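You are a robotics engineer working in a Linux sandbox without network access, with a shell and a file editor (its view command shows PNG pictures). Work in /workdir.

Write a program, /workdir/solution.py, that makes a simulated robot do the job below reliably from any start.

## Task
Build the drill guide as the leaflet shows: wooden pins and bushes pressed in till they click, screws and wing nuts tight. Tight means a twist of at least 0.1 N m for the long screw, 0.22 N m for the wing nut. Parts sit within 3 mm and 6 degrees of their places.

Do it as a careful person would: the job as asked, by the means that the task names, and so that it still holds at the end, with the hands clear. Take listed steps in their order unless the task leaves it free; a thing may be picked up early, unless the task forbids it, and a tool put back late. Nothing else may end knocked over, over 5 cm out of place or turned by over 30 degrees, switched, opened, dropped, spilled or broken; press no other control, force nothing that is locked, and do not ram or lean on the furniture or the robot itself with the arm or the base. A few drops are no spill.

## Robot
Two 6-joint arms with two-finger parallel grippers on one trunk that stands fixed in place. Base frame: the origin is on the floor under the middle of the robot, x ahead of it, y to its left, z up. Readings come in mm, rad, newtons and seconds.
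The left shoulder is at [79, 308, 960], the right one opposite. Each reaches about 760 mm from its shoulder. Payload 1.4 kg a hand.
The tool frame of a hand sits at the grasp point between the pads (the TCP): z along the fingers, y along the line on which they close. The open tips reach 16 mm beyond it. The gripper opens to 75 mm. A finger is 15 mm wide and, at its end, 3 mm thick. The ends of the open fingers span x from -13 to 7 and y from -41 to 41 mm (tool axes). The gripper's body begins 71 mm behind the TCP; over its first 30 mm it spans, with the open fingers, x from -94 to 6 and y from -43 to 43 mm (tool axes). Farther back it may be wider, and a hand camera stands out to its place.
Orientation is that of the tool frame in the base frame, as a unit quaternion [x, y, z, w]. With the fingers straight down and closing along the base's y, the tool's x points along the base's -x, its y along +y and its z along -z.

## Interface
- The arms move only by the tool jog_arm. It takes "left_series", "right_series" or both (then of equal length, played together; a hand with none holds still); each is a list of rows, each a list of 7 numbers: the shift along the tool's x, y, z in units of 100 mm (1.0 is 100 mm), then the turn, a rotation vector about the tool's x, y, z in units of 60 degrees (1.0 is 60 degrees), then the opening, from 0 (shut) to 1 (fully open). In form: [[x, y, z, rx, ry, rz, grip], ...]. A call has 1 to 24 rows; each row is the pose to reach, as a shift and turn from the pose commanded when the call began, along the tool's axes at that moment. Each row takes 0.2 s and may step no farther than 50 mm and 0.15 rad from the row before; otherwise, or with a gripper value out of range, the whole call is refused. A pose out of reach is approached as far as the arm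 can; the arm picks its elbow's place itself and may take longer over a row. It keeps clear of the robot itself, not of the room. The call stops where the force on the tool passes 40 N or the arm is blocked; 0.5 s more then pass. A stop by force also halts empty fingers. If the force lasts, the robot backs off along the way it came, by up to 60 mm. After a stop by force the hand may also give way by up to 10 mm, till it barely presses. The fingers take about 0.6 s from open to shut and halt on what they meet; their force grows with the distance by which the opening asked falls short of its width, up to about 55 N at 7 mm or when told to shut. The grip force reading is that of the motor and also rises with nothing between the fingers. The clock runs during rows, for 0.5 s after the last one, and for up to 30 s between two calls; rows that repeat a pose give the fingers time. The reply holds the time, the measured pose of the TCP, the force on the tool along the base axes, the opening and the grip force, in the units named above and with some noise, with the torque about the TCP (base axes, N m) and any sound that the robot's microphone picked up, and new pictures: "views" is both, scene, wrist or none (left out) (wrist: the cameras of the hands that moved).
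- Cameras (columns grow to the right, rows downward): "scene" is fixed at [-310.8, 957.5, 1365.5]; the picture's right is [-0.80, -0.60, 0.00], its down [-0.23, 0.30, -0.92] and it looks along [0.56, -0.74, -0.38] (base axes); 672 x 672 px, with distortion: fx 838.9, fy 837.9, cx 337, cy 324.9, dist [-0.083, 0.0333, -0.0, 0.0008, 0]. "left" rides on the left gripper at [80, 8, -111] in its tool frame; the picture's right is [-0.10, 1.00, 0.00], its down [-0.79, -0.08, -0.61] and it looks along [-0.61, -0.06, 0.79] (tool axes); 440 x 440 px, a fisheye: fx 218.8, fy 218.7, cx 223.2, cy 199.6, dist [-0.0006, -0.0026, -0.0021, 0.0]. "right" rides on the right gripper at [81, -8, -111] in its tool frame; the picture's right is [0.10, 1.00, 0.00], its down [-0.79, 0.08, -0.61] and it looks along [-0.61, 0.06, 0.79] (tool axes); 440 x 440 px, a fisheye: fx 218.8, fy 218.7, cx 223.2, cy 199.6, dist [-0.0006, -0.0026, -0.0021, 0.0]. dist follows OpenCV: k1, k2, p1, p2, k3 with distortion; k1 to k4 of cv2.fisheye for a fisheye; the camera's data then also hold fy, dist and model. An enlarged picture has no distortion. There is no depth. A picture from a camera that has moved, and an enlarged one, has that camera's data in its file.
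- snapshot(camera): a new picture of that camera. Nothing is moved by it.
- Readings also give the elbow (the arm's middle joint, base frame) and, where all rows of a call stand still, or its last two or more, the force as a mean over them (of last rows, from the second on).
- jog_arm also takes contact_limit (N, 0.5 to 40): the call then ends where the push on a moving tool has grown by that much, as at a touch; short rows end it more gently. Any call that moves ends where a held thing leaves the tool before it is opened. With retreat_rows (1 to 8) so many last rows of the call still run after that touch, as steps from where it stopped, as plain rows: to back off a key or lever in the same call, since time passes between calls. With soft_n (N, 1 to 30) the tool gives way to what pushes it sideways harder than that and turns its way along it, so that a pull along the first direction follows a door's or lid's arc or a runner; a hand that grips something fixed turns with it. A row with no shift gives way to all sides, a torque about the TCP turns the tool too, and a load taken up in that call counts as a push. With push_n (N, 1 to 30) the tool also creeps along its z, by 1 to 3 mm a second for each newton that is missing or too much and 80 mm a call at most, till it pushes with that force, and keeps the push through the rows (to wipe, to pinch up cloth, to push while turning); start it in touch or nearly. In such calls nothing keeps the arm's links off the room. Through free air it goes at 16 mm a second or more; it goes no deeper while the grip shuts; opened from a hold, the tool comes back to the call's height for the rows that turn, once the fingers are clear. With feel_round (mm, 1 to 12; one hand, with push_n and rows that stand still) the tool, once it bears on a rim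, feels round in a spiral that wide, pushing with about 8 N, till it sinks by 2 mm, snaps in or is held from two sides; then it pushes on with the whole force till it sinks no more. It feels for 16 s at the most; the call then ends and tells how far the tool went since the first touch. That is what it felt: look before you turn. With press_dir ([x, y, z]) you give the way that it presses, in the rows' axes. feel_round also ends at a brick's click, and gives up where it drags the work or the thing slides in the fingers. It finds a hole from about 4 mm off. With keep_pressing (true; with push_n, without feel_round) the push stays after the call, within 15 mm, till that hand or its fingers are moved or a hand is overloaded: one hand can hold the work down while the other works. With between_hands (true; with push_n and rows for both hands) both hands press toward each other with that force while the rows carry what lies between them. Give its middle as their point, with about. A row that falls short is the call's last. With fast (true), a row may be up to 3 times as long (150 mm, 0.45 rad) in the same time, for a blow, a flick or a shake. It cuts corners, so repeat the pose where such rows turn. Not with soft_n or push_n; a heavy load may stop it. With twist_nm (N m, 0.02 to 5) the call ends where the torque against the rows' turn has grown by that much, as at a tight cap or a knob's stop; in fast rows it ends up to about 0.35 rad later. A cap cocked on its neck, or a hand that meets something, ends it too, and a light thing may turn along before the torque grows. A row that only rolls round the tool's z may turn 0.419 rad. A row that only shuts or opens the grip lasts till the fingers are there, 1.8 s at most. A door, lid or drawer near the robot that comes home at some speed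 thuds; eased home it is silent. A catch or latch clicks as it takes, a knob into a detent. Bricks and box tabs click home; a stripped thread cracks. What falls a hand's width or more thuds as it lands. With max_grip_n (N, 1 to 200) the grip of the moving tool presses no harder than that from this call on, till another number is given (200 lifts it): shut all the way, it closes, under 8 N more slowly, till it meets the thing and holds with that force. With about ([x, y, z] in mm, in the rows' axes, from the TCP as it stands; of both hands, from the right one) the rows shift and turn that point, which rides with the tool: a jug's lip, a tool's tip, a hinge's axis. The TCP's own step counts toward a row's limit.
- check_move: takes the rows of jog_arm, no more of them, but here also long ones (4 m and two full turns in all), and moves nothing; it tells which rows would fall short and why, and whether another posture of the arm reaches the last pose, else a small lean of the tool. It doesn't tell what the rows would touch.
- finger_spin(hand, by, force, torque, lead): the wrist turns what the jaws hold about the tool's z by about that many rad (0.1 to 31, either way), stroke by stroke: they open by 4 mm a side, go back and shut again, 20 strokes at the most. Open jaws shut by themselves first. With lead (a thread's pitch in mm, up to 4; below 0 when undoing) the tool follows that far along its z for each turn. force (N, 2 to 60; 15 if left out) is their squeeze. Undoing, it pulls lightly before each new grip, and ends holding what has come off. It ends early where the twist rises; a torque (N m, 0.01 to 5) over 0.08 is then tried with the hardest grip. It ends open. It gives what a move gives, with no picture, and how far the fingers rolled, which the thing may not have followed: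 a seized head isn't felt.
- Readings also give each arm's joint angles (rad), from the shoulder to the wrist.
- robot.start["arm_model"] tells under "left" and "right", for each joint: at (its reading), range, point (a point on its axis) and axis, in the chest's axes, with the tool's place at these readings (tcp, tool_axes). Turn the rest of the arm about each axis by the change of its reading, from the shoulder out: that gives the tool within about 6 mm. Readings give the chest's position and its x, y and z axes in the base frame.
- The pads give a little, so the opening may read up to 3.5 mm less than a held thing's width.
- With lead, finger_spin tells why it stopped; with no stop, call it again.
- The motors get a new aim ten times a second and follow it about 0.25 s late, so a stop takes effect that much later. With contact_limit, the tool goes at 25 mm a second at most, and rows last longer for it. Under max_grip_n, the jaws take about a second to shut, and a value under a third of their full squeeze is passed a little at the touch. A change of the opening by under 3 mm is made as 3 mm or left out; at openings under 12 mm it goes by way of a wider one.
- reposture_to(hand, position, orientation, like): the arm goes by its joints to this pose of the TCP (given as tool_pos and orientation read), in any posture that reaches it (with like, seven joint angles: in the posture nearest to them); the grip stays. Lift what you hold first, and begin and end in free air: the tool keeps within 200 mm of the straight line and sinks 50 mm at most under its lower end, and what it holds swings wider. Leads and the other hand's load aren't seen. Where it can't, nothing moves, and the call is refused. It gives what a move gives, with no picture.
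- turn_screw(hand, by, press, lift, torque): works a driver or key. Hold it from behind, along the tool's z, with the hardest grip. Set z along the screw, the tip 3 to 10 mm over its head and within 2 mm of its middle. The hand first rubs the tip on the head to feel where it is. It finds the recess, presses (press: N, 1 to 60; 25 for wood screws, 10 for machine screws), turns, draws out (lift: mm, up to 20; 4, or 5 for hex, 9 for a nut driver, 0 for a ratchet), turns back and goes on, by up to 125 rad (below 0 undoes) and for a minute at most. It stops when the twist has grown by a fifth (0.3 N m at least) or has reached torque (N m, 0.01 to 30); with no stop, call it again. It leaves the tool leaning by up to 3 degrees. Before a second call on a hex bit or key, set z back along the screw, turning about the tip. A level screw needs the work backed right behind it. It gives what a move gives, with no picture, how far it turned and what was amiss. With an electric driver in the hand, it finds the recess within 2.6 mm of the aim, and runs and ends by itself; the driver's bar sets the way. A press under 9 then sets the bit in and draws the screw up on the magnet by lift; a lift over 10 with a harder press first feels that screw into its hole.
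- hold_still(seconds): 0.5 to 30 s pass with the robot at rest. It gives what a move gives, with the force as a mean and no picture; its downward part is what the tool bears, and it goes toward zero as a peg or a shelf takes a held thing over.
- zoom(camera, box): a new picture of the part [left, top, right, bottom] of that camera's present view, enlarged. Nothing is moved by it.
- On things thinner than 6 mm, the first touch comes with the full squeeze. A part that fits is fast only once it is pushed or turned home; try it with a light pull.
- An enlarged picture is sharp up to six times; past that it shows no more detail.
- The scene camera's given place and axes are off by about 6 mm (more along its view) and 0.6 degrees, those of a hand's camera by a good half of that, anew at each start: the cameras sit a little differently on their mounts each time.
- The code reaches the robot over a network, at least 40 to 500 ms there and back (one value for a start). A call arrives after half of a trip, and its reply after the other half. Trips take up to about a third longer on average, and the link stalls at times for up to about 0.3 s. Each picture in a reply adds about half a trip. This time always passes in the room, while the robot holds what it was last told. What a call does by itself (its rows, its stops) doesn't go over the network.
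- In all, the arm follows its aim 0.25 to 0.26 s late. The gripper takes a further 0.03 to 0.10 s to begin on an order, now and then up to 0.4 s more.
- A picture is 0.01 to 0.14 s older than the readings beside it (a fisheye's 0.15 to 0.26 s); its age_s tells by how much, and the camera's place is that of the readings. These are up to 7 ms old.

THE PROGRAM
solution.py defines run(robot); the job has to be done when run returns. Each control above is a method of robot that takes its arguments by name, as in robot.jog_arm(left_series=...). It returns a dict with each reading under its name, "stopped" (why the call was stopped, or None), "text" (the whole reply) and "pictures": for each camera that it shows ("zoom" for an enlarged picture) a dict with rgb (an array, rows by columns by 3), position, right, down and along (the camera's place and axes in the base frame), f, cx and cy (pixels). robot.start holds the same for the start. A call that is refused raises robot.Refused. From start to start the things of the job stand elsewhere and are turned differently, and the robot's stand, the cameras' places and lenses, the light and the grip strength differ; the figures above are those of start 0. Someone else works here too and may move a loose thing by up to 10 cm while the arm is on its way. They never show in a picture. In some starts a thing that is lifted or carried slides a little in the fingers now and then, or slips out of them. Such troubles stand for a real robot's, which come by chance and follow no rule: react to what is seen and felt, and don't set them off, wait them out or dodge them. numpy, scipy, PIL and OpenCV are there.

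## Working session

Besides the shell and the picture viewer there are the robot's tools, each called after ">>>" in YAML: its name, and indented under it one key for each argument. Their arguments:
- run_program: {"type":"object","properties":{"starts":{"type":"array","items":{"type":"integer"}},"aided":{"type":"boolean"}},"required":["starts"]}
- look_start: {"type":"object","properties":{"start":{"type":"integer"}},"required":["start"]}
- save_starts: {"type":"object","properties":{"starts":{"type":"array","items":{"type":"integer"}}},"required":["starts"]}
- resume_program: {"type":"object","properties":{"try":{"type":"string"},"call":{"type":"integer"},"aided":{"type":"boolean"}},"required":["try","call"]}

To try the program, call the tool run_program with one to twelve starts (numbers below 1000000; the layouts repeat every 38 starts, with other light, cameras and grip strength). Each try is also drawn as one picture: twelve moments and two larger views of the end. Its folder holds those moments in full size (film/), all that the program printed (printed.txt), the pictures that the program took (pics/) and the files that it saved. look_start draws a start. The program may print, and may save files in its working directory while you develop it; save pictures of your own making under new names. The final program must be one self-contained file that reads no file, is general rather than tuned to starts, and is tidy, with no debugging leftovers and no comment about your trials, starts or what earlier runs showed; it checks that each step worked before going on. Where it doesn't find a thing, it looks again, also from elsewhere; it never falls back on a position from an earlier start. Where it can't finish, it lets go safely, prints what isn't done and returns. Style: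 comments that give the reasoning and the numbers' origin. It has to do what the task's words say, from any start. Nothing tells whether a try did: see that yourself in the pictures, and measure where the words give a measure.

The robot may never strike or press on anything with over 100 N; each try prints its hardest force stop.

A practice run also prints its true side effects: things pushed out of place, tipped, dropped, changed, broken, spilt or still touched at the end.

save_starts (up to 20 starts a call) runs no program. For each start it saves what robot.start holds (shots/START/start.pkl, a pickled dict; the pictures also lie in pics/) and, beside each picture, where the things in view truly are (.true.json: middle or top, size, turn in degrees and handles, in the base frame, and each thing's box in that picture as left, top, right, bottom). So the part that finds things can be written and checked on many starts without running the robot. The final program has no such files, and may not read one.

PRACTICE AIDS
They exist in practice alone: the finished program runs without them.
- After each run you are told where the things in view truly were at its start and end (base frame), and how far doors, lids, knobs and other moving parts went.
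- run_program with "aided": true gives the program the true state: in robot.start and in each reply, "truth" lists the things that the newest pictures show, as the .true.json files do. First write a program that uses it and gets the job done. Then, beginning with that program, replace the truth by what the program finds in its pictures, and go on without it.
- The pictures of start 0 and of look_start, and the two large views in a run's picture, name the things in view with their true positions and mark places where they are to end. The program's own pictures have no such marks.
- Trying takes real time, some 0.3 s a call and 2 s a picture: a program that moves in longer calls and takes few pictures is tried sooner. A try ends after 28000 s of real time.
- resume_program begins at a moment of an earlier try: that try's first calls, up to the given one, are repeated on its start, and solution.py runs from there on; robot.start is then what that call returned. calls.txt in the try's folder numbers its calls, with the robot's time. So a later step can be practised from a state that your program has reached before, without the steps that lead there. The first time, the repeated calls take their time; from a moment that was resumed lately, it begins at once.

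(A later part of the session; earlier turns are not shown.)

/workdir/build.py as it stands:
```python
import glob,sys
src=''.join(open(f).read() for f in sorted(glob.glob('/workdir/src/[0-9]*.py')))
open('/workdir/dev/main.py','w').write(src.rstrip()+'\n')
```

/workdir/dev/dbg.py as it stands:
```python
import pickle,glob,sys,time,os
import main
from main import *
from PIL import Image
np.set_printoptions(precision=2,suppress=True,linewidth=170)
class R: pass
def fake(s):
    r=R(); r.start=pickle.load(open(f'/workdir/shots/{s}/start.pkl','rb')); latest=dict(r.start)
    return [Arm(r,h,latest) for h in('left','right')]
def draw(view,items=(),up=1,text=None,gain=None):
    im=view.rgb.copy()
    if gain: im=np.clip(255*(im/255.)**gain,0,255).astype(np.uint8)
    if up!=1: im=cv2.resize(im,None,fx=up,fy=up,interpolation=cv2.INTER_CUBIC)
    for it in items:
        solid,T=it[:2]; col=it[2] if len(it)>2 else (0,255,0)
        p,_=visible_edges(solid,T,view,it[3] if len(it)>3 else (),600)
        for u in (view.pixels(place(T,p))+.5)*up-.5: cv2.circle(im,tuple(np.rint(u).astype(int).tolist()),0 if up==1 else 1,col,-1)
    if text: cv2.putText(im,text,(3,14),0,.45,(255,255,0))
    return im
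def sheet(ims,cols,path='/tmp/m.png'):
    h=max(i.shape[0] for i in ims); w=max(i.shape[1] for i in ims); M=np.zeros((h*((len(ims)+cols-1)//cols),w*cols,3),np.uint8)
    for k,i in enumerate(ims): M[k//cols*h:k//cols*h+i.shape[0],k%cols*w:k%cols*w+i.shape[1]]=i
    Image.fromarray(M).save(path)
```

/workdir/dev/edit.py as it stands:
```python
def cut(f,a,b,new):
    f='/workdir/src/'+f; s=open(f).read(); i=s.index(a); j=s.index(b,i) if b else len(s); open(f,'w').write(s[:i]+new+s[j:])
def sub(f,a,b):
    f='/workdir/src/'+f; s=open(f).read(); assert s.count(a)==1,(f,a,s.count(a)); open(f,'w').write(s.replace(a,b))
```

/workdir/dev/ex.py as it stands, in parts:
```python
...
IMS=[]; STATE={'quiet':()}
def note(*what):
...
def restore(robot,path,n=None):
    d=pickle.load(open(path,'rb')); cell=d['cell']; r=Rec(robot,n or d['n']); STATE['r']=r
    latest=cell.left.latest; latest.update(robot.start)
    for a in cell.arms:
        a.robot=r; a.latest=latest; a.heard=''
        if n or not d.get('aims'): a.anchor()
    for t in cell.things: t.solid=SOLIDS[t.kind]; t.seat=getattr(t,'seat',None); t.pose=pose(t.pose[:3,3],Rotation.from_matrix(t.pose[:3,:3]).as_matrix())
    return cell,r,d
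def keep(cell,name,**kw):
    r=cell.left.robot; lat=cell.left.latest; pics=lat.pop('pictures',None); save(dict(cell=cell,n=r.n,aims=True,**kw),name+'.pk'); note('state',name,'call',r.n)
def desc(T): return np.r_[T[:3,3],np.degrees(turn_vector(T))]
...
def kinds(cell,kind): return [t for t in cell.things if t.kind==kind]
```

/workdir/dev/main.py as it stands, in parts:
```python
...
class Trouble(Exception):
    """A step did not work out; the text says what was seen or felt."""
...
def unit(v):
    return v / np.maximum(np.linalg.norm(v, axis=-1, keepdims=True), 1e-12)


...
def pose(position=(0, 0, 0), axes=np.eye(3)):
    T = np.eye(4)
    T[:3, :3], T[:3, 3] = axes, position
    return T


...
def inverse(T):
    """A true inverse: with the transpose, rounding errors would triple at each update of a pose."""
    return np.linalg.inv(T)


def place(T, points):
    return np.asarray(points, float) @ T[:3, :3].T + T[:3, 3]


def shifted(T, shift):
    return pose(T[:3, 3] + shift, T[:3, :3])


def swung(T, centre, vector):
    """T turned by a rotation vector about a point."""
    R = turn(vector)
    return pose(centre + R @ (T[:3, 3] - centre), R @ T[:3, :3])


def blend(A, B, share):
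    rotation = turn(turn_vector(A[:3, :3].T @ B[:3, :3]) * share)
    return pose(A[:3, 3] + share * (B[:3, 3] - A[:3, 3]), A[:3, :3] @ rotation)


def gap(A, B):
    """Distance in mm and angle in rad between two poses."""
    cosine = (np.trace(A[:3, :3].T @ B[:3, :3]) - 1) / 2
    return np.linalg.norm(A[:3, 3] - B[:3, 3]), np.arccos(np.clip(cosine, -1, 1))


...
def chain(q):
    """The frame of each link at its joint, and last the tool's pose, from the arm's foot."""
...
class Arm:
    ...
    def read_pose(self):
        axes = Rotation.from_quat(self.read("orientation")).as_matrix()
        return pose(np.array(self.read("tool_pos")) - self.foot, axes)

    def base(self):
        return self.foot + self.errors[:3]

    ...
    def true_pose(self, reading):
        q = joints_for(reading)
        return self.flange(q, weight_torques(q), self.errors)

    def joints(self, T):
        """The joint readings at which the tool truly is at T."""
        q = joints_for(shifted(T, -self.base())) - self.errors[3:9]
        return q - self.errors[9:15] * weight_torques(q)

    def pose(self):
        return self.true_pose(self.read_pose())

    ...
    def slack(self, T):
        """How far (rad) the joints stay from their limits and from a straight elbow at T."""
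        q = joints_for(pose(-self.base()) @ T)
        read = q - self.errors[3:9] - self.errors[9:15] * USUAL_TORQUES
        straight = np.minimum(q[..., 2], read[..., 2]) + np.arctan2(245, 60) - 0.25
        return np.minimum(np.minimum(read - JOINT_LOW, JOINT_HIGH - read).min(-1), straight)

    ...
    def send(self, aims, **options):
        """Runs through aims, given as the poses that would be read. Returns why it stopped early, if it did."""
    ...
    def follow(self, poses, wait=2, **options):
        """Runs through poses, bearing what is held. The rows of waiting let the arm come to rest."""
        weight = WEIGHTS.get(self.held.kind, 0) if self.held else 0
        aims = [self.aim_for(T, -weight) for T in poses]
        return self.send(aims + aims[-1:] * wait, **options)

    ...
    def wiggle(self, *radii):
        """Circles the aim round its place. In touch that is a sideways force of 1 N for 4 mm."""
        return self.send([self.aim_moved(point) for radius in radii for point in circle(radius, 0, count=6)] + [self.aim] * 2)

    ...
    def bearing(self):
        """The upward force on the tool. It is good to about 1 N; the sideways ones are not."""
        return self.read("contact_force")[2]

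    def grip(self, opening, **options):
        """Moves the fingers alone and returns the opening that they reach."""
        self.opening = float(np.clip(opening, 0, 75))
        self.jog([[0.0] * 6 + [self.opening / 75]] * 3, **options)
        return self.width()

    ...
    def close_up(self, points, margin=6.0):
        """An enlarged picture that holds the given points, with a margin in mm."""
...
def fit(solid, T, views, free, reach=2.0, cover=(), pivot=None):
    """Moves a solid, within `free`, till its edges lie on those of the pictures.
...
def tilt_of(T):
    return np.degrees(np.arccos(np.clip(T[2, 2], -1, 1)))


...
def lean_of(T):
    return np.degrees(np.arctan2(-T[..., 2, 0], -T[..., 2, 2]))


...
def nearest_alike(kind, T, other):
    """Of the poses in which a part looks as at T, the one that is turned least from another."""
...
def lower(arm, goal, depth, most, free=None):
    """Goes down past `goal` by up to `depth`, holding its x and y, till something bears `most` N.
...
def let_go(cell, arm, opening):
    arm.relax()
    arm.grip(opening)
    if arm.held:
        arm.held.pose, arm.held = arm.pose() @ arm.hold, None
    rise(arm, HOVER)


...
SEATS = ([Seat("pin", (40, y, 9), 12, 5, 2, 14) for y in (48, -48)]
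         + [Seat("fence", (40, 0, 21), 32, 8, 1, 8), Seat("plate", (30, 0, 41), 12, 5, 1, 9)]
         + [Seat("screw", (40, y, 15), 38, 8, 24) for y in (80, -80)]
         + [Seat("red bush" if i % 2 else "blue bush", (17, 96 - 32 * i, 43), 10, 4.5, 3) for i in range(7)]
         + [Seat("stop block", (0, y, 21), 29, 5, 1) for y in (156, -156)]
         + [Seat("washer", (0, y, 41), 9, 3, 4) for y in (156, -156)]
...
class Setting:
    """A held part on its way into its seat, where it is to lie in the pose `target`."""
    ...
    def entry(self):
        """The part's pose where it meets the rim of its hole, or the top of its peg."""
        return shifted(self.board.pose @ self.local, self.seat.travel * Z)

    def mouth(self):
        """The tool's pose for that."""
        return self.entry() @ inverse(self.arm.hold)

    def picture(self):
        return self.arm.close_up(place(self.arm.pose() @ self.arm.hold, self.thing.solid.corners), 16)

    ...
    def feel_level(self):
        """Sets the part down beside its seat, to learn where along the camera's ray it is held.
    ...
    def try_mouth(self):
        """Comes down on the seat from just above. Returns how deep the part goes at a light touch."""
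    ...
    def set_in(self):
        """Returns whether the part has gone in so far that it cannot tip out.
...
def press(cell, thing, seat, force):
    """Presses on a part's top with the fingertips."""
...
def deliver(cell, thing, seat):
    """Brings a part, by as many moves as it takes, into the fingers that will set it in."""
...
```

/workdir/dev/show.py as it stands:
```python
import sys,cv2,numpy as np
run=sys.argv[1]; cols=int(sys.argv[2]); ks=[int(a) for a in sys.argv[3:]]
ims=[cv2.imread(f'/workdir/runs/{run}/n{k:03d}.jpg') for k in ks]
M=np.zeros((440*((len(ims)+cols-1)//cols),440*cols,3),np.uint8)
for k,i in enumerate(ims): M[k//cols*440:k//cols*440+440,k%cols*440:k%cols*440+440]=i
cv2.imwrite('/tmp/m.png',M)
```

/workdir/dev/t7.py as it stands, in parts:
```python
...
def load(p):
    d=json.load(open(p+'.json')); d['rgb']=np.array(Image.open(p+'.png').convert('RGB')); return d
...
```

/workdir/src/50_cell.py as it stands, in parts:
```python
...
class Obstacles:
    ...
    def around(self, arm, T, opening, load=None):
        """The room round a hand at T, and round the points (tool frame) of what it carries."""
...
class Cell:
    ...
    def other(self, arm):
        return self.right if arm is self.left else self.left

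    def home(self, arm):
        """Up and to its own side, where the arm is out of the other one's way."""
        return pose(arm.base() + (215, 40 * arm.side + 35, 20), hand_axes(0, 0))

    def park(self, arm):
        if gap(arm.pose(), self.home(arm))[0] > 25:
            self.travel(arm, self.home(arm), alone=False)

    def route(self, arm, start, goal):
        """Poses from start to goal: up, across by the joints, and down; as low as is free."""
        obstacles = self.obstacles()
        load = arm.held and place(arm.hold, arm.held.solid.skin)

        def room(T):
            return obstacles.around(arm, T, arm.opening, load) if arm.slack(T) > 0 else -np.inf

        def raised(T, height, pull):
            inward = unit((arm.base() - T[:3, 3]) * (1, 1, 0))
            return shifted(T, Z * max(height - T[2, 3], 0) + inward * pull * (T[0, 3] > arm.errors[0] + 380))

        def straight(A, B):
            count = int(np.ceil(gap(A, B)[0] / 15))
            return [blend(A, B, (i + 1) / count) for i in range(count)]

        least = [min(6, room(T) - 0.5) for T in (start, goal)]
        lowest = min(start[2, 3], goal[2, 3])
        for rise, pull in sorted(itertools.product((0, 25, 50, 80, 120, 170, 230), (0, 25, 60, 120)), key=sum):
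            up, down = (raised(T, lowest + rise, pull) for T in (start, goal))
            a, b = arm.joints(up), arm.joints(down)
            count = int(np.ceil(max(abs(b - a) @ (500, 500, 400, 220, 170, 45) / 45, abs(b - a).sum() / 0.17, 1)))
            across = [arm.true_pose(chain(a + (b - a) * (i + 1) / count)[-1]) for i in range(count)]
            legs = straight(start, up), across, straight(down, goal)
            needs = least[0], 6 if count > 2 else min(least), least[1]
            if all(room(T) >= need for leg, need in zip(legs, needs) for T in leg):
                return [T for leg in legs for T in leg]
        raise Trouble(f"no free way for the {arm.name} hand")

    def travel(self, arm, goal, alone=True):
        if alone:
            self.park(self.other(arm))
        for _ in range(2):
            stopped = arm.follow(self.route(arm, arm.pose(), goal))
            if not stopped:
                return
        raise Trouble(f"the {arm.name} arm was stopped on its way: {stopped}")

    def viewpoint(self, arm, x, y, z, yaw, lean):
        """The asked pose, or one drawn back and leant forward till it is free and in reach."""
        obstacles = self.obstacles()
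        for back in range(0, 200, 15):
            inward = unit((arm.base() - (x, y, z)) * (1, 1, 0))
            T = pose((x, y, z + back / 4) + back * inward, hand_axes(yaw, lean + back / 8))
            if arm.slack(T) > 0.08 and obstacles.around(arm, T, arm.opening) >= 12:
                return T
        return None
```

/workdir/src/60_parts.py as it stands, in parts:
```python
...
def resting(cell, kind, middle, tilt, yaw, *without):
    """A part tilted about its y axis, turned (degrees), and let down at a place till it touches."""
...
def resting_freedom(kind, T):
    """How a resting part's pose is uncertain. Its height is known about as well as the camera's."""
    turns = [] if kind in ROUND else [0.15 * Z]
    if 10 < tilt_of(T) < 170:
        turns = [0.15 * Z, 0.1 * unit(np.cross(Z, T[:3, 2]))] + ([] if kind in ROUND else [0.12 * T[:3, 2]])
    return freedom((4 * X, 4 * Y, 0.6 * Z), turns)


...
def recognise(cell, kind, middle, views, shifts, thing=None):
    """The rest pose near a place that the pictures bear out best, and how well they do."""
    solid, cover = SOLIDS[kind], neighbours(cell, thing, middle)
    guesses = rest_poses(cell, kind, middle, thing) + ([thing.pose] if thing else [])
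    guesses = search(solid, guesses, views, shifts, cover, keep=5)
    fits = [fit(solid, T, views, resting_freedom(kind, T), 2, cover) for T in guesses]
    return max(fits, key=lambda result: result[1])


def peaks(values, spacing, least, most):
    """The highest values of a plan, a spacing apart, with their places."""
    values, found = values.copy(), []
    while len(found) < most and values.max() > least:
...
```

```bash
cd /workdir && grep NOTE runs/049_start1/log.txt | cut -c8-150; python dev/show.py 049_start1 4 1 3 4; cat > /tmp/t.py <<'EOF'
import sys; sys.path.insert(0,'/workdir/dev')
from ex import *
cell=pickle.load(open('/workdir/runs/049_start1/d5.pk','rb'))['cell']
for t in cell.things: print(t.kind,t.middle,round(tilt_of(t.pose)))
print(cell.left.errors[:3])
EOF
python /tmp/t.py
```

```text
[790] work screw 0.94 [-0.4  1.8  1.2] 0.63 #0
[790] high 0.83 [0.4 0.1 4.4] #1
[796] lower [-1.4 -1.8 -8.9] 0.00
[797] lower [ 0.5 -0.6 -3.5] 0.55
[798] lower [ 0.4 -0.5 -3. ] 0.40
[799] lower [ 0. -0. -3.] 2.10
[801] stroke 0 9.60 20 [ 2.1 -1.3 -0.1] 1.00 False
[805] stroke 160 9.20 20 [ 4.4 -1.3  0. ] 0.90 False
[809] stroke 320 9.60 20 [ 2.6 -0.6  0.3] 0.80 False
[813] stroke 480 9.20 20 [ 2.1 -1.  -0.9] -0.70 False
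[817] stroke 640 9.60 20 [ 2.7 -1.6  0.1] 0.60 False
[821] stroke 800 9.20 20 [ 3.5 -1.5 -0.1] -2.00 False
[825] stroke 960 9.60 20 [ 2.3 -1.4  0.2] 0.90 False
[829] stroke 1120 9.20 20 [ 2.1 -1.1 -0.6] 0.60 False
[833] stroke 1280 9.60 20 [ 1.8 -0.7 -0.2] 1.60 False
[837] stroke 1440 9.60 20 [ 2.9 -1.4  0. ] 2.00 False
[841] stroke 1600 9.60 20 [ 1.  -0.  -0.4] -0.20 False
[845] stroke 1760 9.20 20 [ 2.2 -0.9 -0.2] 1.30 False
[849] stroke 1920 9.60 20 [ 2.5 -1.3 -0.3] 1.80 False
[854] stroke 2080 8.90 12 [ 1.4 -1.5  0.9] 2.50 True
[860] stroke 2176 9.20 1 [ 0.1 -0.2  0.2] -1.30 True
[866] stroke 2184 9.20 2 [-0.6  0.8  0.5] 1.10 True
[871] work screw 0.93 [ 0.3 -1.4  0.2] 0.51 #2
[871] high 0.82 [ 0.7 -0.2 -1. ] #3
[871] tight True
[871] state d5 call 871
[871] plan blue bush [336.4 306.3 753.9] 7 [(0.5, 'l', 9, True)]
[875] look blue bush 0.82 [ 1.1 -4.4  1.3] 0.00 #4
[875] plan blue bush [337.5 301.8 755.2] 0 [(0.9, 'l', 21, True)]
plate [ 601.  -112.1  790.2] 0
board [ 571.  -112.4  769.7] 0
fence [ 611.  -112.   774.2] 0
pin [610.5 -64.  775.7] 0
pin [ 611.4 -160.   775.7] 0
washer [ 475. -362.  753.] 0
washer [ 475. -422.  753.] 0
stop block [ 362.7 -305.1  752.6] 0
stop block [ 355.8 -367.8  752.3] 0
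blue bush [336.4 306.3 753.9] 7
blue bush [329.3 162.2 753.8] 2
blue bush [334.3 220.4 753.1] 0
blue bush [438.5 206.7 752.6] 21
red bush [479.8 158.8 753.3] 5
red bush [564.9 236.1 753.4] 2
red bush [364.7 157.7 754.3] 0
index pin [385.8  69.6 764. ] 0
wing nut [ 582.9 -380.8  749.7] 93
wing nut [ 575.8 -489.4  749.6] 84
screw [610.7 -31.8 778.2] 1
screw [ 611.6 -192.   783.7] 0
[105.3   1.4  11.3]
```

View /tmp/m.png

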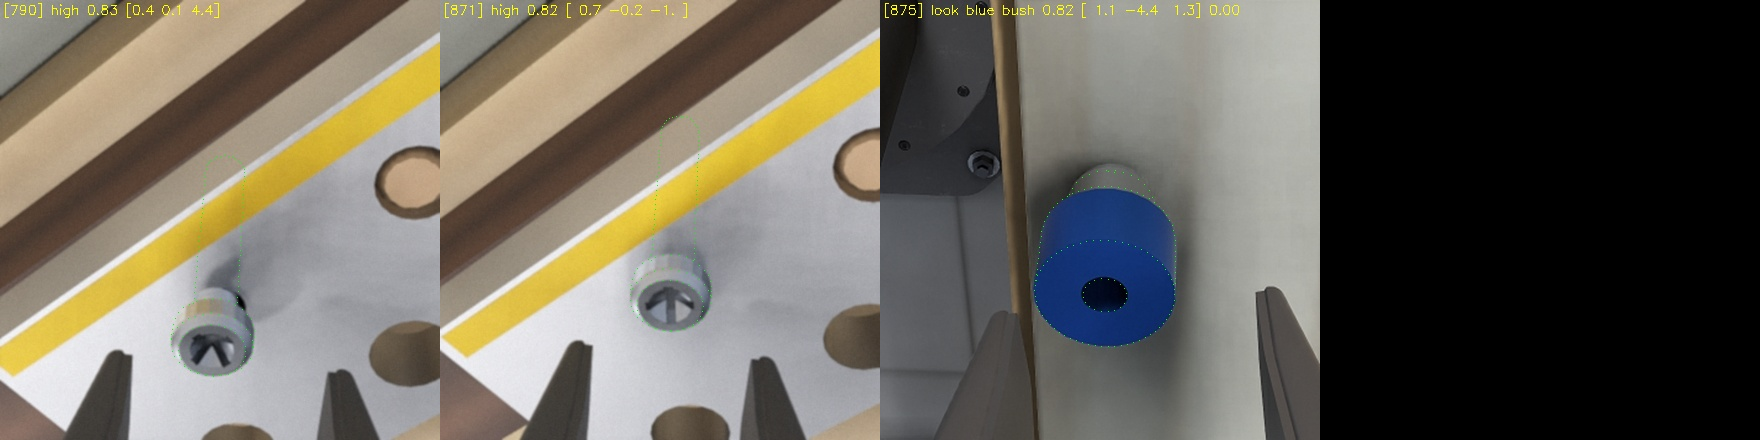

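```bash
cd /workdir && cat > /tmp/e.py <<'EOF'
import sys; sys.path.insert(0,'/workdir/dev')
from edit import *
cut('50_cell.py','    def route(','    def viewpoint','''    def route(self, arm, start, goal):
        """Poses from start to goal: up, across by the joints, and down; as low as is free.

        Returns the roomiest way that was tried, and by how much (mm) its room falls short.
        """
        obstacles = self.obstacles()
        load = arm.held and place(arm.hold, arm.held.solid.skin)

        def room(T):
            return obstacles.around(arm, T, arm.opening, load) if arm.slack(T) > 0 else -50

        def raised(T, height, pull):
            """Far out it has to be drawn in to get up, and close to the robot pushed out."""
            inward = unit((arm.base() - T[:3, 3]) * (1, 1, 0))
            return shifted(T, Z * max(height - T[2, 3], 0) + inward * pull * (1 if T[0, 3] > arm.errors[0] + 380 else -0.6))

        def straight(A, B):
            count = int(np.ceil(gap(A, B)[0] / 15))
            return [blend(A, B, (i + 1) / count) for i in range(count)]

        least = [min(6, room(T) - 0.5) for T in (start, goal)]
        lowest, best = min(start[2, 3], goal[2, 3]), (None, np.inf)
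        for rise, pull in sorted(itertools.product((0, 25, 50, 80, 120, 170, 230), (0, 25, 60, 120)), key=sum):
            up, down = (raised(T, lowest + rise, pull) for T in (start, goal))
            a, b = arm.joints(up), arm.joints(down)
            count = int(np.ceil(max(abs(b - a) @ (500, 500, 400, 220, 170, 45) / 45, abs(b - a).sum() / 0.17, 1)))
            across = [arm.true_pose(chain(a + (b - a) * (i + 1) / count)[-1]) for i in range(count)]
            legs = straight(start, up), across, straight(down, goal)
            needs, lack = (least[0], 6 if count > 2 else min(least), least[1]), 0.0
            for T, need in ((T, need) for leg, need in zip(legs, needs) for T in leg):
                lack = max(lack, need - room(T))
                if lack >= best[1]:
                    break
            else:
                best = [T for leg in legs for T in leg], lack
            if best[1] == 0:
                break
        return best

    def travel(self, arm, goal, alone=True):
        if alone:
            self.park(self.other(arm))
        for _ in range(3):
            poses, lack = self.route(arm, arm.pose(), goal)
            if lack > 0:
                there, back = self.route(arm, arm.pose(), self.home(arm)), self.route(arm, self.home(arm), goal)
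                if max(there[1], back[1]) < lack:
                    poses, lack = there[0] + back[0], max(there[1], back[1])
            if lack > 4:
                raise Trouble(f"no free way for the {arm.name} hand")
            stopped = arm.follow(poses)
            if not stopped:
                return
        raise Trouble(f"the {arm.name} arm was stopped on its way: {stopped}")

''')
sub('60_parts.py','''    fits = [fit(solid, T, views, resting_freedom(kind, T), 2, cover) for T in guesses]
    return max(fits, key=lambda result: result[1])
''','''    fits = [fit(solid, T, views, resting_freedom(kind, T), 2, cover) for T in guesses]
    T, support = max(fits, key=lambda result: result[1])
    if 0.5 < tilt_of(T) < 12:  # nothing rests at so slight a tilt
        T = swung(T, place(T, solid.middle), np.cross(T[:3, 2], Z))
        return fit(solid, T, views, resting_freedom(kind, T), 2, cover)
    return T, support
''')
EOF
python /tmp/e.py; python build.py
cat > solution.py <<'EOF'
import sys; sys.path.insert(0,'/workdir/dev')
from ex import *
STATE['quiet']=('lower','slide','push','in hand','work','look','stroke','state','pressed'); STATE['views']=True
def run(robot):
  try:
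    cell,r,d=restore(robot,'/workdir/runs/049_start1/d5.pk'); board=kinds(cell,'board')[0]
    p=kinds(cell,'index pin')[0]; p.pose=resting(cell,'index pin',np.array([393,92,750.]),80,150)
    for i in range(6,13):
        seat=SEATS[i]; t=[t for t in kinds(cell,seat.kind) if not t.seat][0]
        g,target=deliver(cell,t,seat); arm=g.arm; note('lean',lean_of(target@inverse(arm.hold)),desc(arm.hold)); keep(cell,f'a{i}',g=g,target=target)
        ok=Setting(cell,arm,seat,target).set_in(); note('set',ok)
        if not ok: return
        let_go(cell,arm,g.width+12); t.seat=seat; t.pose=board.pose@seat.local
        keep(cell,f'b{i}'); note('press',press(cell,t,seat,30)); keep(cell,f'c{i}')
  finally: sheet(IMS[-18:],6,'m.png')
EOF
```

```text
(no output)
```

>>> resume_program:
  try: "049_start1"
  call: 871

```text
start 1: the program ran to its end; ended at 1736 s after 162 calls; force stops 0; side effects: jig plate is still touched; jig bush6 is still touched; picture: runs/050_start1/film.png
truly, at the start (base frame, mm): guide fence middle [355.0, -112.0, 752.0], turned -90.0 degrees; bush plate middle [285.0, -112.0, 748.0], turned -90.0 degrees; stop block middle [263.0, -304.0, 752.0], turned 74.0 degrees; wide washer middle [375.0, -362.0, 753.0], turned -90.0 degrees; stop block middle [256.0, -367.0, 752.0], turned 109.0 degrees; wide washer middle [375.0, -422.0, 753.0], turned -90.0 degrees; index pin middle [286.0, 70.0, 762.0], turned 119.0 degrees; blue drill bush middle [235.0, 220.0, 752.0], turned -147.0 degrees; red drill bush middle [265.0, 158.0, 752.0], turned 107.0 degrees; blue drill bush middle [332.0, 207.0, 753.0], turned -84.0 degrees; red drill bush middle [465.0, 236.0, 752.0], turned 31.0 degrees; blue drill bush middle [237.0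, 305.0, 752.0], turned 131.0 degrees; red drill bush middle [379.0, 158.0, 752.0], turned 106.0 degrees; blue drill bush middle [230.0, 162.0, 752.0], turned 78.0 degrees; locating pin middle [425.0, 288.0, 764.0], turned -90.0 degrees; long screw middle [260.0, 34.0, 746.0], turned -19.0 degrees
truly, at the end (base frame, mm): guide fence middle [508.0, -112.0, 773.0], turned -90.0 degrees; bush plate middle [499.0, -112.0, 789.0], turned -90.0 degrees; stop block middle [263.0, -304.0, 752.0], turned 74.0 degrees; wide washer middle [375.0, -362.0, 753.0], turned -90.0 degrees; wide washer middle [375.0, -422.0, 753.0], turned -90.0 degrees; index pin middle [293.0, 92.0, 750.0], turned 150.0 degrees; blue drill bush middle [235.0, 220.0, 752.0], turned -147.0 degrees; red drill bush middle [265.0, 158.0, 752.0], turned 107.0 degrees; blue drill bush middle [335.0, 208.0, 751.0], turned -90.0 degrees; red drill bush middle [465.0, 236.0, 752.0], turned 31.0 degrees; blue drill bush middle [482.0, -17.0, 800.0], turned 53.0 degrees; red drill bush middle [484.0, -49.0, 804.0], turned 13.0 degrees; blue drill bush middle [230.0, 162.0, 752.0], turned 78.0 degrees; locating pin middle [508.0, -160.0, 773.0], turned 7.0 degrees; long screw middle [509.0, -32.0, 778.0], turned 61.0 degrees; wing nut middle [476.0, -490.0, 750.0], turned 9.0 degrees
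[871] plan blue bush [336.4 306.3 753.9] 7 [(0.5, 'l', 9, True)]
[875] plan blue bush [337.7 301.8 755. ] 0 [(0.8, 'l', 21, True)]
[884] grip 16.50 18 [-0.4  1.1  0.9] [ 0.6 -0.1  0.1]
[885] lean 21.00 [   6.    -0.    24.8   -0.  -159.     0. ]
[895] felt -1.16 2.50
[905] hop [ 0.1 -0.3 -5. ] 4.27
[909] pushed [-0.8 -0.1 -6.7] 4.49 #6
[919] hop [ 0.3 -0.3 -5.2] 4.61
[922] pushed [-0.4 -0.  -6.5] 4.61 #9
[922] set True
[930] high 0.16 [ 0.1 -0.1 10.6] #11
[948] high 0.14 [-0.1  0.  -2.7] #14
[948] press (np.float64(-2.6800744618205954), np.float64(0.14334762778475882))
[948] plan red bush [479.8 158.8 753.3] 5 [(0.1, 'r', 21, True)]
[956] grip 16.80 18 [3.4 0.6 2.5] [-2.2 -0.7 -1.5]
[957] lean 18.31 [   4.2    0.    25.1    0.  -161.7    0. ]
[968] felt -1.83 4.00
[977] hop [ 1.   0.4 -2.3] 1.20
[985] hop [ 0.7 -0.2 -2.4] 1.47
[987] pushed [ 0.5 -0.3 -3.2] 1.60 #22
[997] hop [ 0.3  0.8 -2.5] 1.82
[1001] pushed [ 0.4  0.1 -3.6] 1.47 #25
[1007] hop [ 0.3  0.3 -2.1] 1.54
[1010] pushed [-0.3  0.6 -3.3] 1.41 #28
[1019] hop [ 0.6  0.2 -2.4] 1.55
[1023] pushed [ 0.4 -0.6 -4.2] 2.01 #31
[1033] hop [ 0.7  0.3 -2.2] 1.11
[1033] set False
```

```bash
cd /workdir && grep NOTE runs/050_start1/log.txt | sed -n '/\[930\]/,/\[948\] press/p' | cut -c8-150; python dev/show.py 050_start1 4 4 6 11 12 14 20 22 31
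```

```text
[930] work blue bush 0.80 [-0.2  1.5 -0.2] 0.26 #10
[930] high 0.16 [ 0.1 -0.1 10.6] #11
[932] lower [ 0.2  0.5 -4.3] 0.00
[933] lower [-0.4  0.2 -2.2] 0.20
[934] lower [-0.9 -0.5 -1.3] 1.70
[935] lower [-1.1 -1.1  1.1] 2.80
[935] push [ 1.1  1.1 -1.1] 2.80 0
[936] push [ 0.7 -1.  -8. ] 2.50 0
[937] push [  4.8  -1.3 -16. ] 3.90 0
[938] push [  3.5  -0.8 -17.7] 8.60 0
[939] push [  3.2  -0.2 -18.5] 12.80 0
[940] push [  2.8  -0.4 -19.9] 16.90 0
[941] push [  1.   -0.7 -22.2] 20.60 0
[942] push [  0.9  -1.4 -23.6] 24.80 0
[943] push [ -1.2  -1.7 -29.1] 27.10 0
[944] push [ -0.9  -2.7 -30.2] 31.20 0
[945] pressed #12
[948] work blue bush 0.82 [ 1.1 -0.9 -0.2] 0.07 #13
[948] high 0.14 [-0.1  0.  -2.7] #14
[948] press (np.float64(-2.6800744618205954), np.float64(0.14334762778475882))
```

View /tmp/m.png

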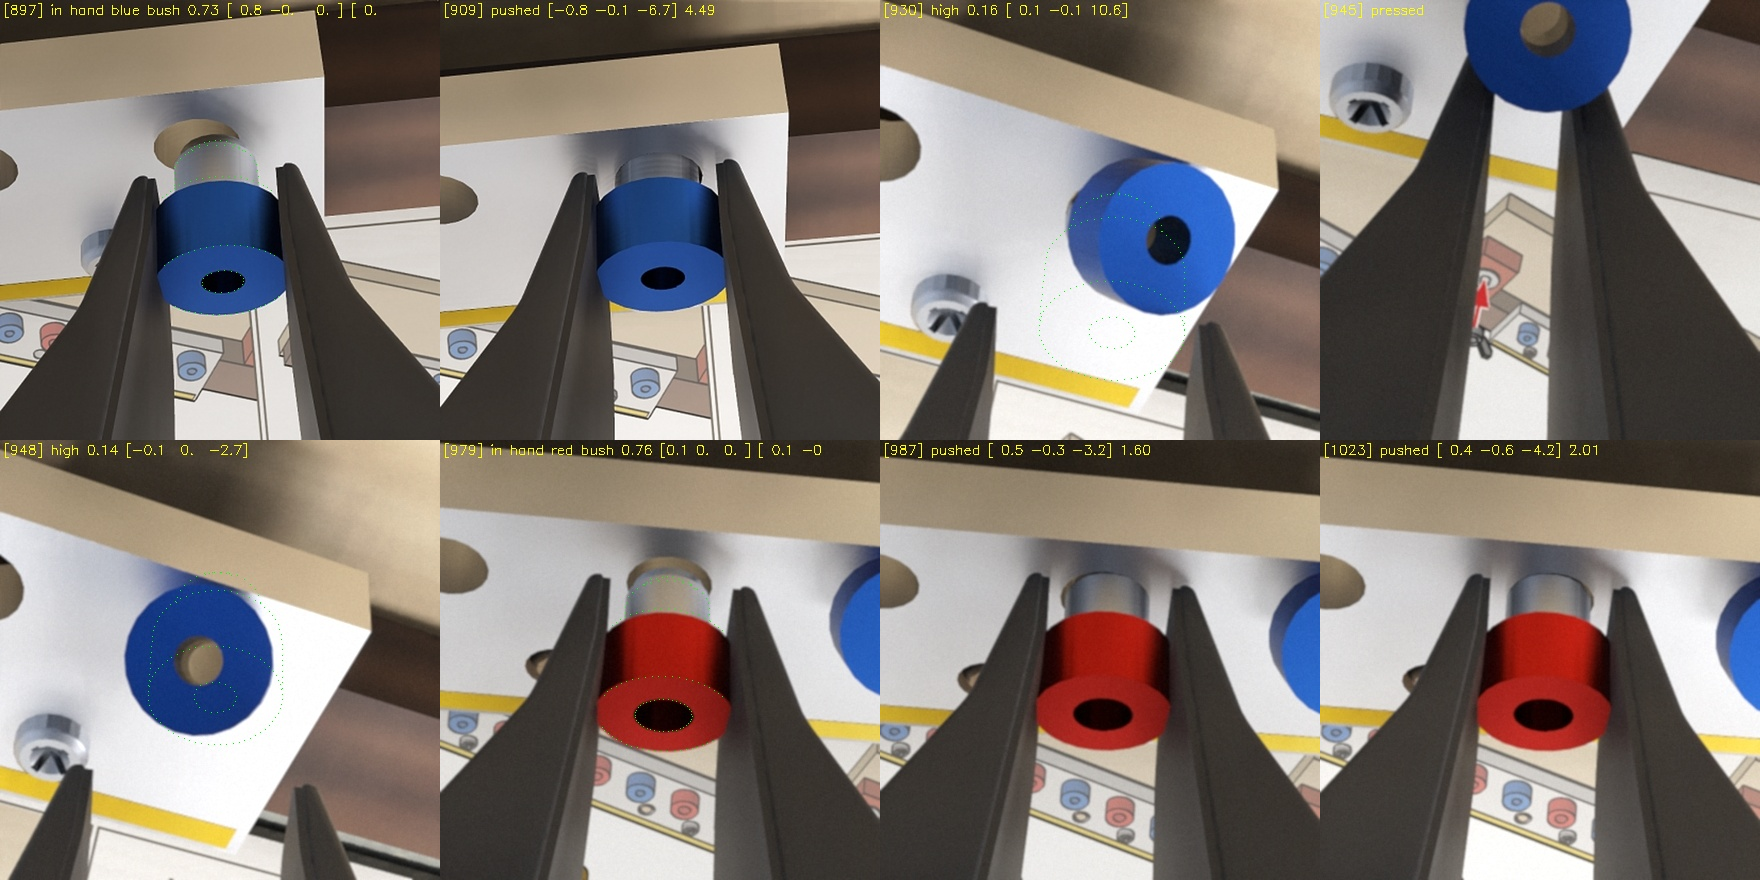

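```bash
cd /workdir && grep -l feel_round runs/*/solution.py runs/*/log.txt | head; cat > solution.py <<'EOF'
import sys; sys.path.insert(0,'/workdir/dev')
from ex import *
STATE['quiet']=('lower','slide','push','in hand','work','look','stroke','state','pressed'); STATE['views']=True
def run(robot):
  try:
    cell,r,d=restore(robot,'/workdir/runs/050_start1/a6.pk'); board=kinds(cell,'board')[0]
    seat=SEATS[6]; g=d['g']; arm=g.arm; t=arm.held
    S=Setting(cell,arm,seat,d['target']); S.feel_level()
    def st(): return np.r_[(arm.pose()-S.mouth())[:3,3],arm.bearing()-S.free]
    for k in range(4):
        if S.try_mouth()>2.5: break
    keep(cell,'m')
    for f in (5,8,11,14,17,20):
        lower(arm,S.mouth(),12,f,S.free); note(f,st(),(S.picture(),))
    keep(cell,'n')
    lower(arm,S.mouth(),12,20,S.free)
    for rad in (6,12):
        arm.wiggle(rad,rad); note('wig',st(),(S.picture(),))
    let_go(cell,arm,30); note('off',(arm.close_up(place(t.pose,t.solid.corners),14),))
  finally: sheet(IMS[-9:],5,'m.png')
EOF
```

```text
runs/025_start1/solution.py
runs/033_start0/solution.py
runs/025_start1/log.txt
runs/033_start0/log.txt
```

>>> resume_program:
  try: "050_start1"
  call: 885

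```text
start 1: the program ran to its end; ended at 1606 s after 48 calls; force stops 0; side effects: none; picture: runs/051_start1/film.png
truly, at the start (base frame, mm): guide fence middle [355.0, -112.0, 752.0], turned -90.0 degrees; bush plate middle [285.0, -112.0, 748.0], turned -90.0 degrees; stop block middle [263.0, -304.0, 752.0], turned 74.0 degrees; wide washer middle [375.0, -362.0, 753.0], turned -90.0 degrees; stop block middle [256.0, -367.0, 752.0], turned 109.0 degrees; wide washer middle [375.0, -422.0, 753.0], turned -90.0 degrees; index pin middle [286.0, 70.0, 762.0], turned 119.0 degrees; blue drill bush middle [235.0, 220.0, 752.0], turned -147.0 degrees; red drill bush middle [265.0, 158.0, 752.0], turned 107.0 degrees; blue drill bush middle [332.0, 207.0, 753.0], turned -84.0 degrees; red drill bush middle [465.0, 236.0, 752.0], turned 31.0 degrees; blue drill bush middle [237.0, 305.0, 752.0], turned 131.0 degrees; red drill bush middle [379.0, 158.0, 752.0], turned 106.0 degrees; blue drill bush middle [230.0, 162.0, 752.0], turned 78.0 degrees; locating pin middle [425.0, 288.0, 764.0], turned -90.0 degrees; long screw middle [260.0, 34.0, 746.0], turned -19.0 degrees
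truly, at the end (base frame, mm): guide fence middle [508.0, -112.0, 773.0], turned -90.0 degrees; bush plate middle [499.0, -112.0, 789.0], turned -90.0 degrees; stop block middle [263.0, -304.0, 752.0], turned 74.0 degrees; wide washer middle [375.0, -362.0, 753.0], turned -90.0 degrees; stop block middle [256.0, -367.0, 752.0], turned 109.0 degrees; wide washer middle [375.0, -422.0, 753.0], turned -90.0 degrees; index pin middle [293.0, 92.0, 750.0], turned 150.0 degrees; blue drill bush middle [235.0, 220.0, 752.0], turned -147.0 degrees; red drill bush middle [265.0, 158.0, 752.0], turned 107.0 degrees; blue drill bush middle [335.0, 208.0, 751.0], turned -90.0 degrees; red drill bush middle [465.0, 236.0, 752.0], turned 31.0 degrees; blue drill bush middle [481.0, -15.0, 801.0], turned 31.0 degrees; red drill bush middle [379.0, 158.0, 752.0], turned 106.0 degrees; blue drill bush middle [230.0, 162.0, 752.0], turned 78.0 degrees; locating pin middle [508.0, -160.0, 773.0], turned 8.0 degrees; long screw middle [509.0, -32.0, 778.0], turned 60.0 degrees
[893] felt -1.33 2.70
[902] hop [ 0.6 -0.8 -1.2] 0.31
[912] hop [ 0.9 -0.  -5.5] 4.87
[914] 5 [ 0.4 -0.2 -6.   5.5] #6
[917] 8 [-0.9 -1.6 -6.8  8.4] #7
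[919] 11 [-1.2 -1.3 -8.  14.2] #8
[920] 14 [-1.2 -1.3 -8.  14.2] #9
[923] 17 [-2.  -0.7 -9.3 19.1] #10
[925] 20 [ -1.9  -0.2 -10.   20.2] #11
[927] wig [ -1.9  -0.1 -10.   19.8] #12
[929] wig [-2.   0.2 -9.9 19.8] #13
[933] off #14
```

View /workdir/runs/051_start1/m.png

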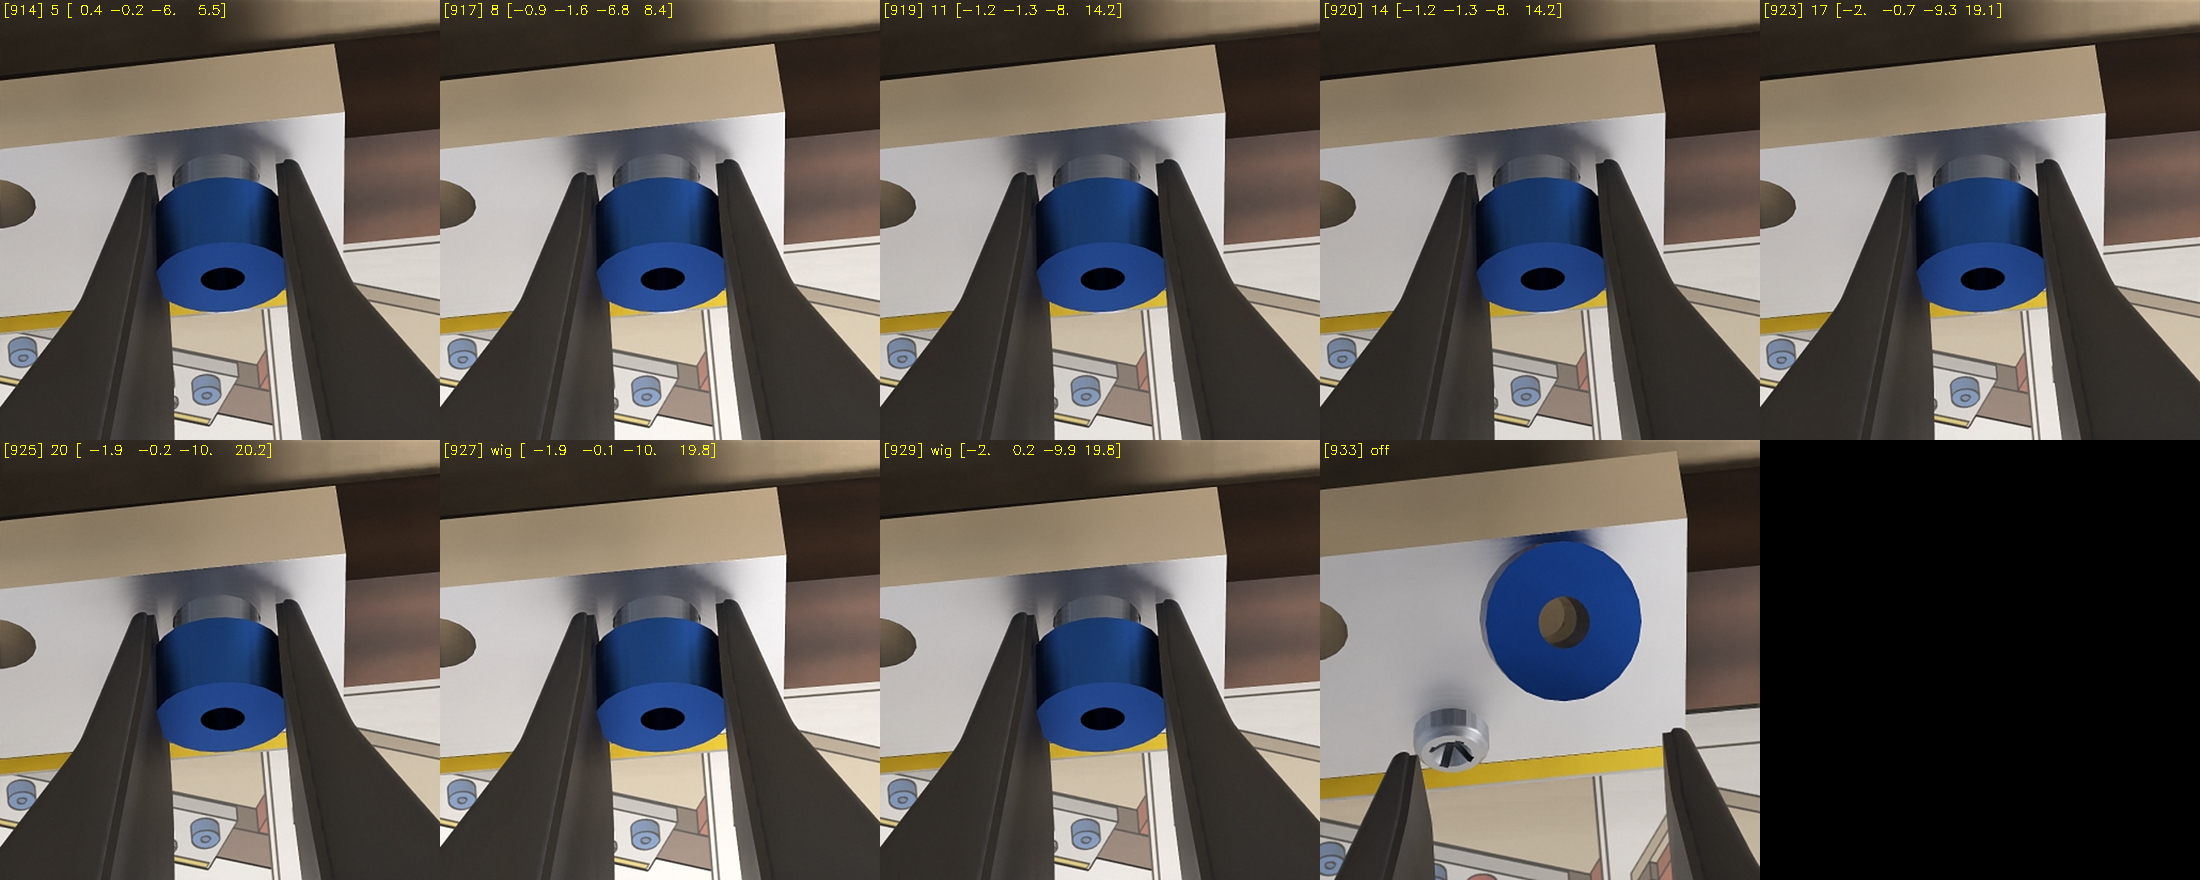

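```bash
cd /workdir && grep -h feel_round runs/025_start1/log.txt runs/033_start0/log.txt | cut -c1-420; grep -n "^92[89]\|^93[0-3]" runs/051_start1/log.txt | cut -c1-200
```

```text
135 jog_arm l n=2 [0.0, 0.0, 0.0, 0.0, 0.0, 0.0, 0.0] {'push_n': 10, 'feel_round': 4, 'press_dir': [0.41413915301604276, -0.002640556919105367, 0.9102097502215144]} -> t=197.1 p=[507.7, -65.0, 796.1] F=[-9.4, 8.4, 11.6] T=[0.05, 0.0, -0.11] w=8.9/54.6 {"left joints allow a turn about the tool's z of": [2.094, -1.92], 'the left tool went since the first touch': [0.1, -0.5, -2.5]}
152 jog_arm l n=2 [0.0, 0.0, 0.0, 0.0, 0.0, 0.0, 0.0] {'push_n': 10, 'feel_round': 4, 'press_dir': [0.4122300220737538, -0.0024326349507132034, 0.9110765561621421]} -> t=231.8 p=[509.4, -64.8, 799.5] F=[0.4, -0.6, 6.2] T=[0.14, 0.16, 0.06] w=8.9/55.1 {"left joints allow a turn about the tool's z of": [2.094, -1.92], 'the left tool went since the first touch': [0.2, -0.5, -0.1]}
169 jog_arm l n=2 [0.0, 0.0, 0.0, 0.0, 0.0, 0.0, 0.0] {'push_n': 10, 'feel_round': 4, 'press_dir': [0.4069578103535367, 0.006171218916927122, 0.9134261090254285]} -> t=265.5 p=[507.7, -67.9, 800.2] F=[6.6, -6.0, 5.3] T=[0.22, 0.12, 0.12] w=8.9/55.3 {"left joints allow a turn about the tool's z of": [2.094, -1.92], 'the left tool went since the first touch': [0.2, -0.5, -0.7]}
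186 jog_arm l n=2 [0.0, 0.0, 0.0, 0.0, 0.0, 0.0, 0.0] {'push_n': 10, 'feel_round': 4, 'press_dir': [0.4131395700661746, 0.0011093142083785815, 0.9106670440218662]} -> t=299.4 p=[505.8, -64.7, 799.8] F=[-10.3, 10.4, 6.9] T=[-0.03, -0.02, 0.0] w=8.9/55.0 {"left joints allow a turn about the tool's z of": [2.094, -1.92], 'the left tool went since the first touch': [0.4, -0.6, -0.3]}
187 jog_arm l n=2 [0.0, 0.0, 0.0, 0.0, 0.0, 0.0, 0.0] {'push_n': 10, 'feel_round': 3, 'press_dir': [0.15436351622444264, -0.013597989507901065, 0.9879205431309591]} -> t=290.3 p=[368.7, -19.2, 778.2] F=[2.5, -2.3, 10.3] T=[0.1, 0.04, 0.07] w=16.4/55.4 {"left joints allow a turn about the tool's z of": [2.967, -1.222], 'the left tool went since the first touch': [0.0, 0.0, -0.2], 'stops so far': '1, the hardest at 40 
91:928 jog_arm l n=14 [0.0, 0.0, 0.0, -0.0, 0.0, 0.0, 0.0] {} -> t=1600.1 p=[478.6, -16.6, 809.6] F=[2.0, -1.9, 19.8] T=[-0.13, 0.01, 0.02] w=16.5/54.8 {"left joints allow a turn about the tool's z of
92:929 zoom l
94:930 jog_arm l n=5 [-63.8, -20.0, -73.1, 7.6, -12.1, -3.2, 0.0] {} -> t=1602.0 p=[485.6, -18.9, 818.8] F=[2.9, -3.0, 1.7] T=[0.01, 0.06, 0.01] w=16.5/54.8 {"left joints allow a turn about the tool's
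95:931 jog_arm l n=3 [0.0, 0.0, 0.0, 0.0, 0.0, 0.0, 30.0] {} -> t=1603.4 p=[484.6, -18.1, 814.8] F=[-3.6, 1.6, -0.2] T=[-0.05, 0.02, 0.04] w=29.4/0.1 {"left joints allow a turn about the tool's z of":
96:932 jog_arm l n=7 [-13.1, -0.6, -21.1, 0.2, -0.2, -0.1, 30.0] {} -> t=1605.4 p=[488.4, -18.3, 833.6] F=[0.4, -0.2, -1.1] T=[0.01, 0.0, 0.05] w=29.4/0.2 {"left joints allow a turn about the tool's z
97:933 zoom l
```

```bash
cd /workdir && grep -n "^92[0-6]" runs/050_start1/log.txt | cut -c1-170; cat > solution.py <<'EOF'
import sys; sys.path.insert(0,'/workdir/dev')
from ex import *
STATE['quiet']=('lower','slide','push','in hand','work','look','stroke','state','pressed'); STATE['views']=True
def run(robot):
  try:
    cell,r,d=restore(robot,'/workdir/runs/051_start1/m.pk'); board=kinds(cell,'board')[0]
    seat=SEATS[6]; arm=cell.left; t=arm.held
    S=Setting(cell,arm,seat,nearest_alike(t.kind,board.pose@seat.local,arm.pose()@arm.hold)); S.free=0.5
    def st(): return np.r_[(arm.pose()@arm.hold-S.entry())[:3,3],arm.bearing()-S.free,np.degrees((arm.pose()@arm.hold)[:2,2])]
    lower(arm,S.mouth(),12,5,S.free); note('5',st(),(S.picture(),))
    A=arm.aim; c=place(arm.read_pose()@arm.hold,4*Z)
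    for v in (X,Y,-X,-Y):
        for a in (3,6):
            arm.send([swung(A,c,v*np.radians(a))]*3); note(v,a,st(),(S.picture(),))
        arm.send([A]*3); note('back',st())
    keep(cell,'n')
    for w in (19,22,30):
        arm.grip(w); note('open',st(),(S.picture(),))
  finally: sheet(IMS[-12:],6,'m.png')
EOF
```

```text
92:920 jog_arm l n=2 [9.5, 3.5, 8.2, -0.9, 1.7, 0.4, 0.0] {} -> t=1591.9 p=[481.1, -16.4, 813.0] F=[-8.3, 7.7, 3.5] T=[-0.08, -0.07, 0.0] w=16.5/54.5 {"left joints allow 
94:921 jog_arm l n=2 [10.4, 3.9, 9.0, -1.0, 1.9, 0.5, 0.0] {} -> t=1593.0 p=[480.6, -16.8, 812.7] F=[0.3, -2.1, 7.8] T=[-0.09, -0.03, 0.0] w=16.5/55.0 {"left joints allow
96:922 zoom l
99:923 jog_arm l n=3 [-25.7, -8.2, -22.9, 2.3, -4.0, -1.2, 0.0] {} -> t=1594.4 p=[484.9, -18.6, 820.1] F=[-7.1, 6.4, 0.1] T=[-0.01, -0.03, 0.02] w=16.5/54.7 {"left joints
100:924 jog_arm l n=3 [0.0, 0.0, 0.0, 0.0, 0.0, 0.0, 30.0] {} -> t=1596.6 p=[484.1, -19.2, 820.6] F=[-0.3, 0.7, 0.4] T=[0.03, 0.03, 0.0] w=29.4/0.1 {"left joints allow a 
101:925 jog_arm l n=7 [-11.9, -1.3, -24.3, 0.4, -0.8, -0.1, 30.0] {} -> t=1598.7 p=[488.2, -20.0, 840.9] F=[-1.7, 0.4, -0.8] T=[0.0, 0.03, 0.02] w=29.4/0.0 {"left joints 
103:926 jog_arm l n=24 [44.2, 327.5, -148.4, -3.1, 16.0, 1.1, 30.0] {} -> t=1604.3 p=[397.4, 308.2, 965.6] F=[-5.3, 0.5, -1.8] T=[-0.02, -0.06, 0.01] w=29.4/0.0 {"left jo
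```

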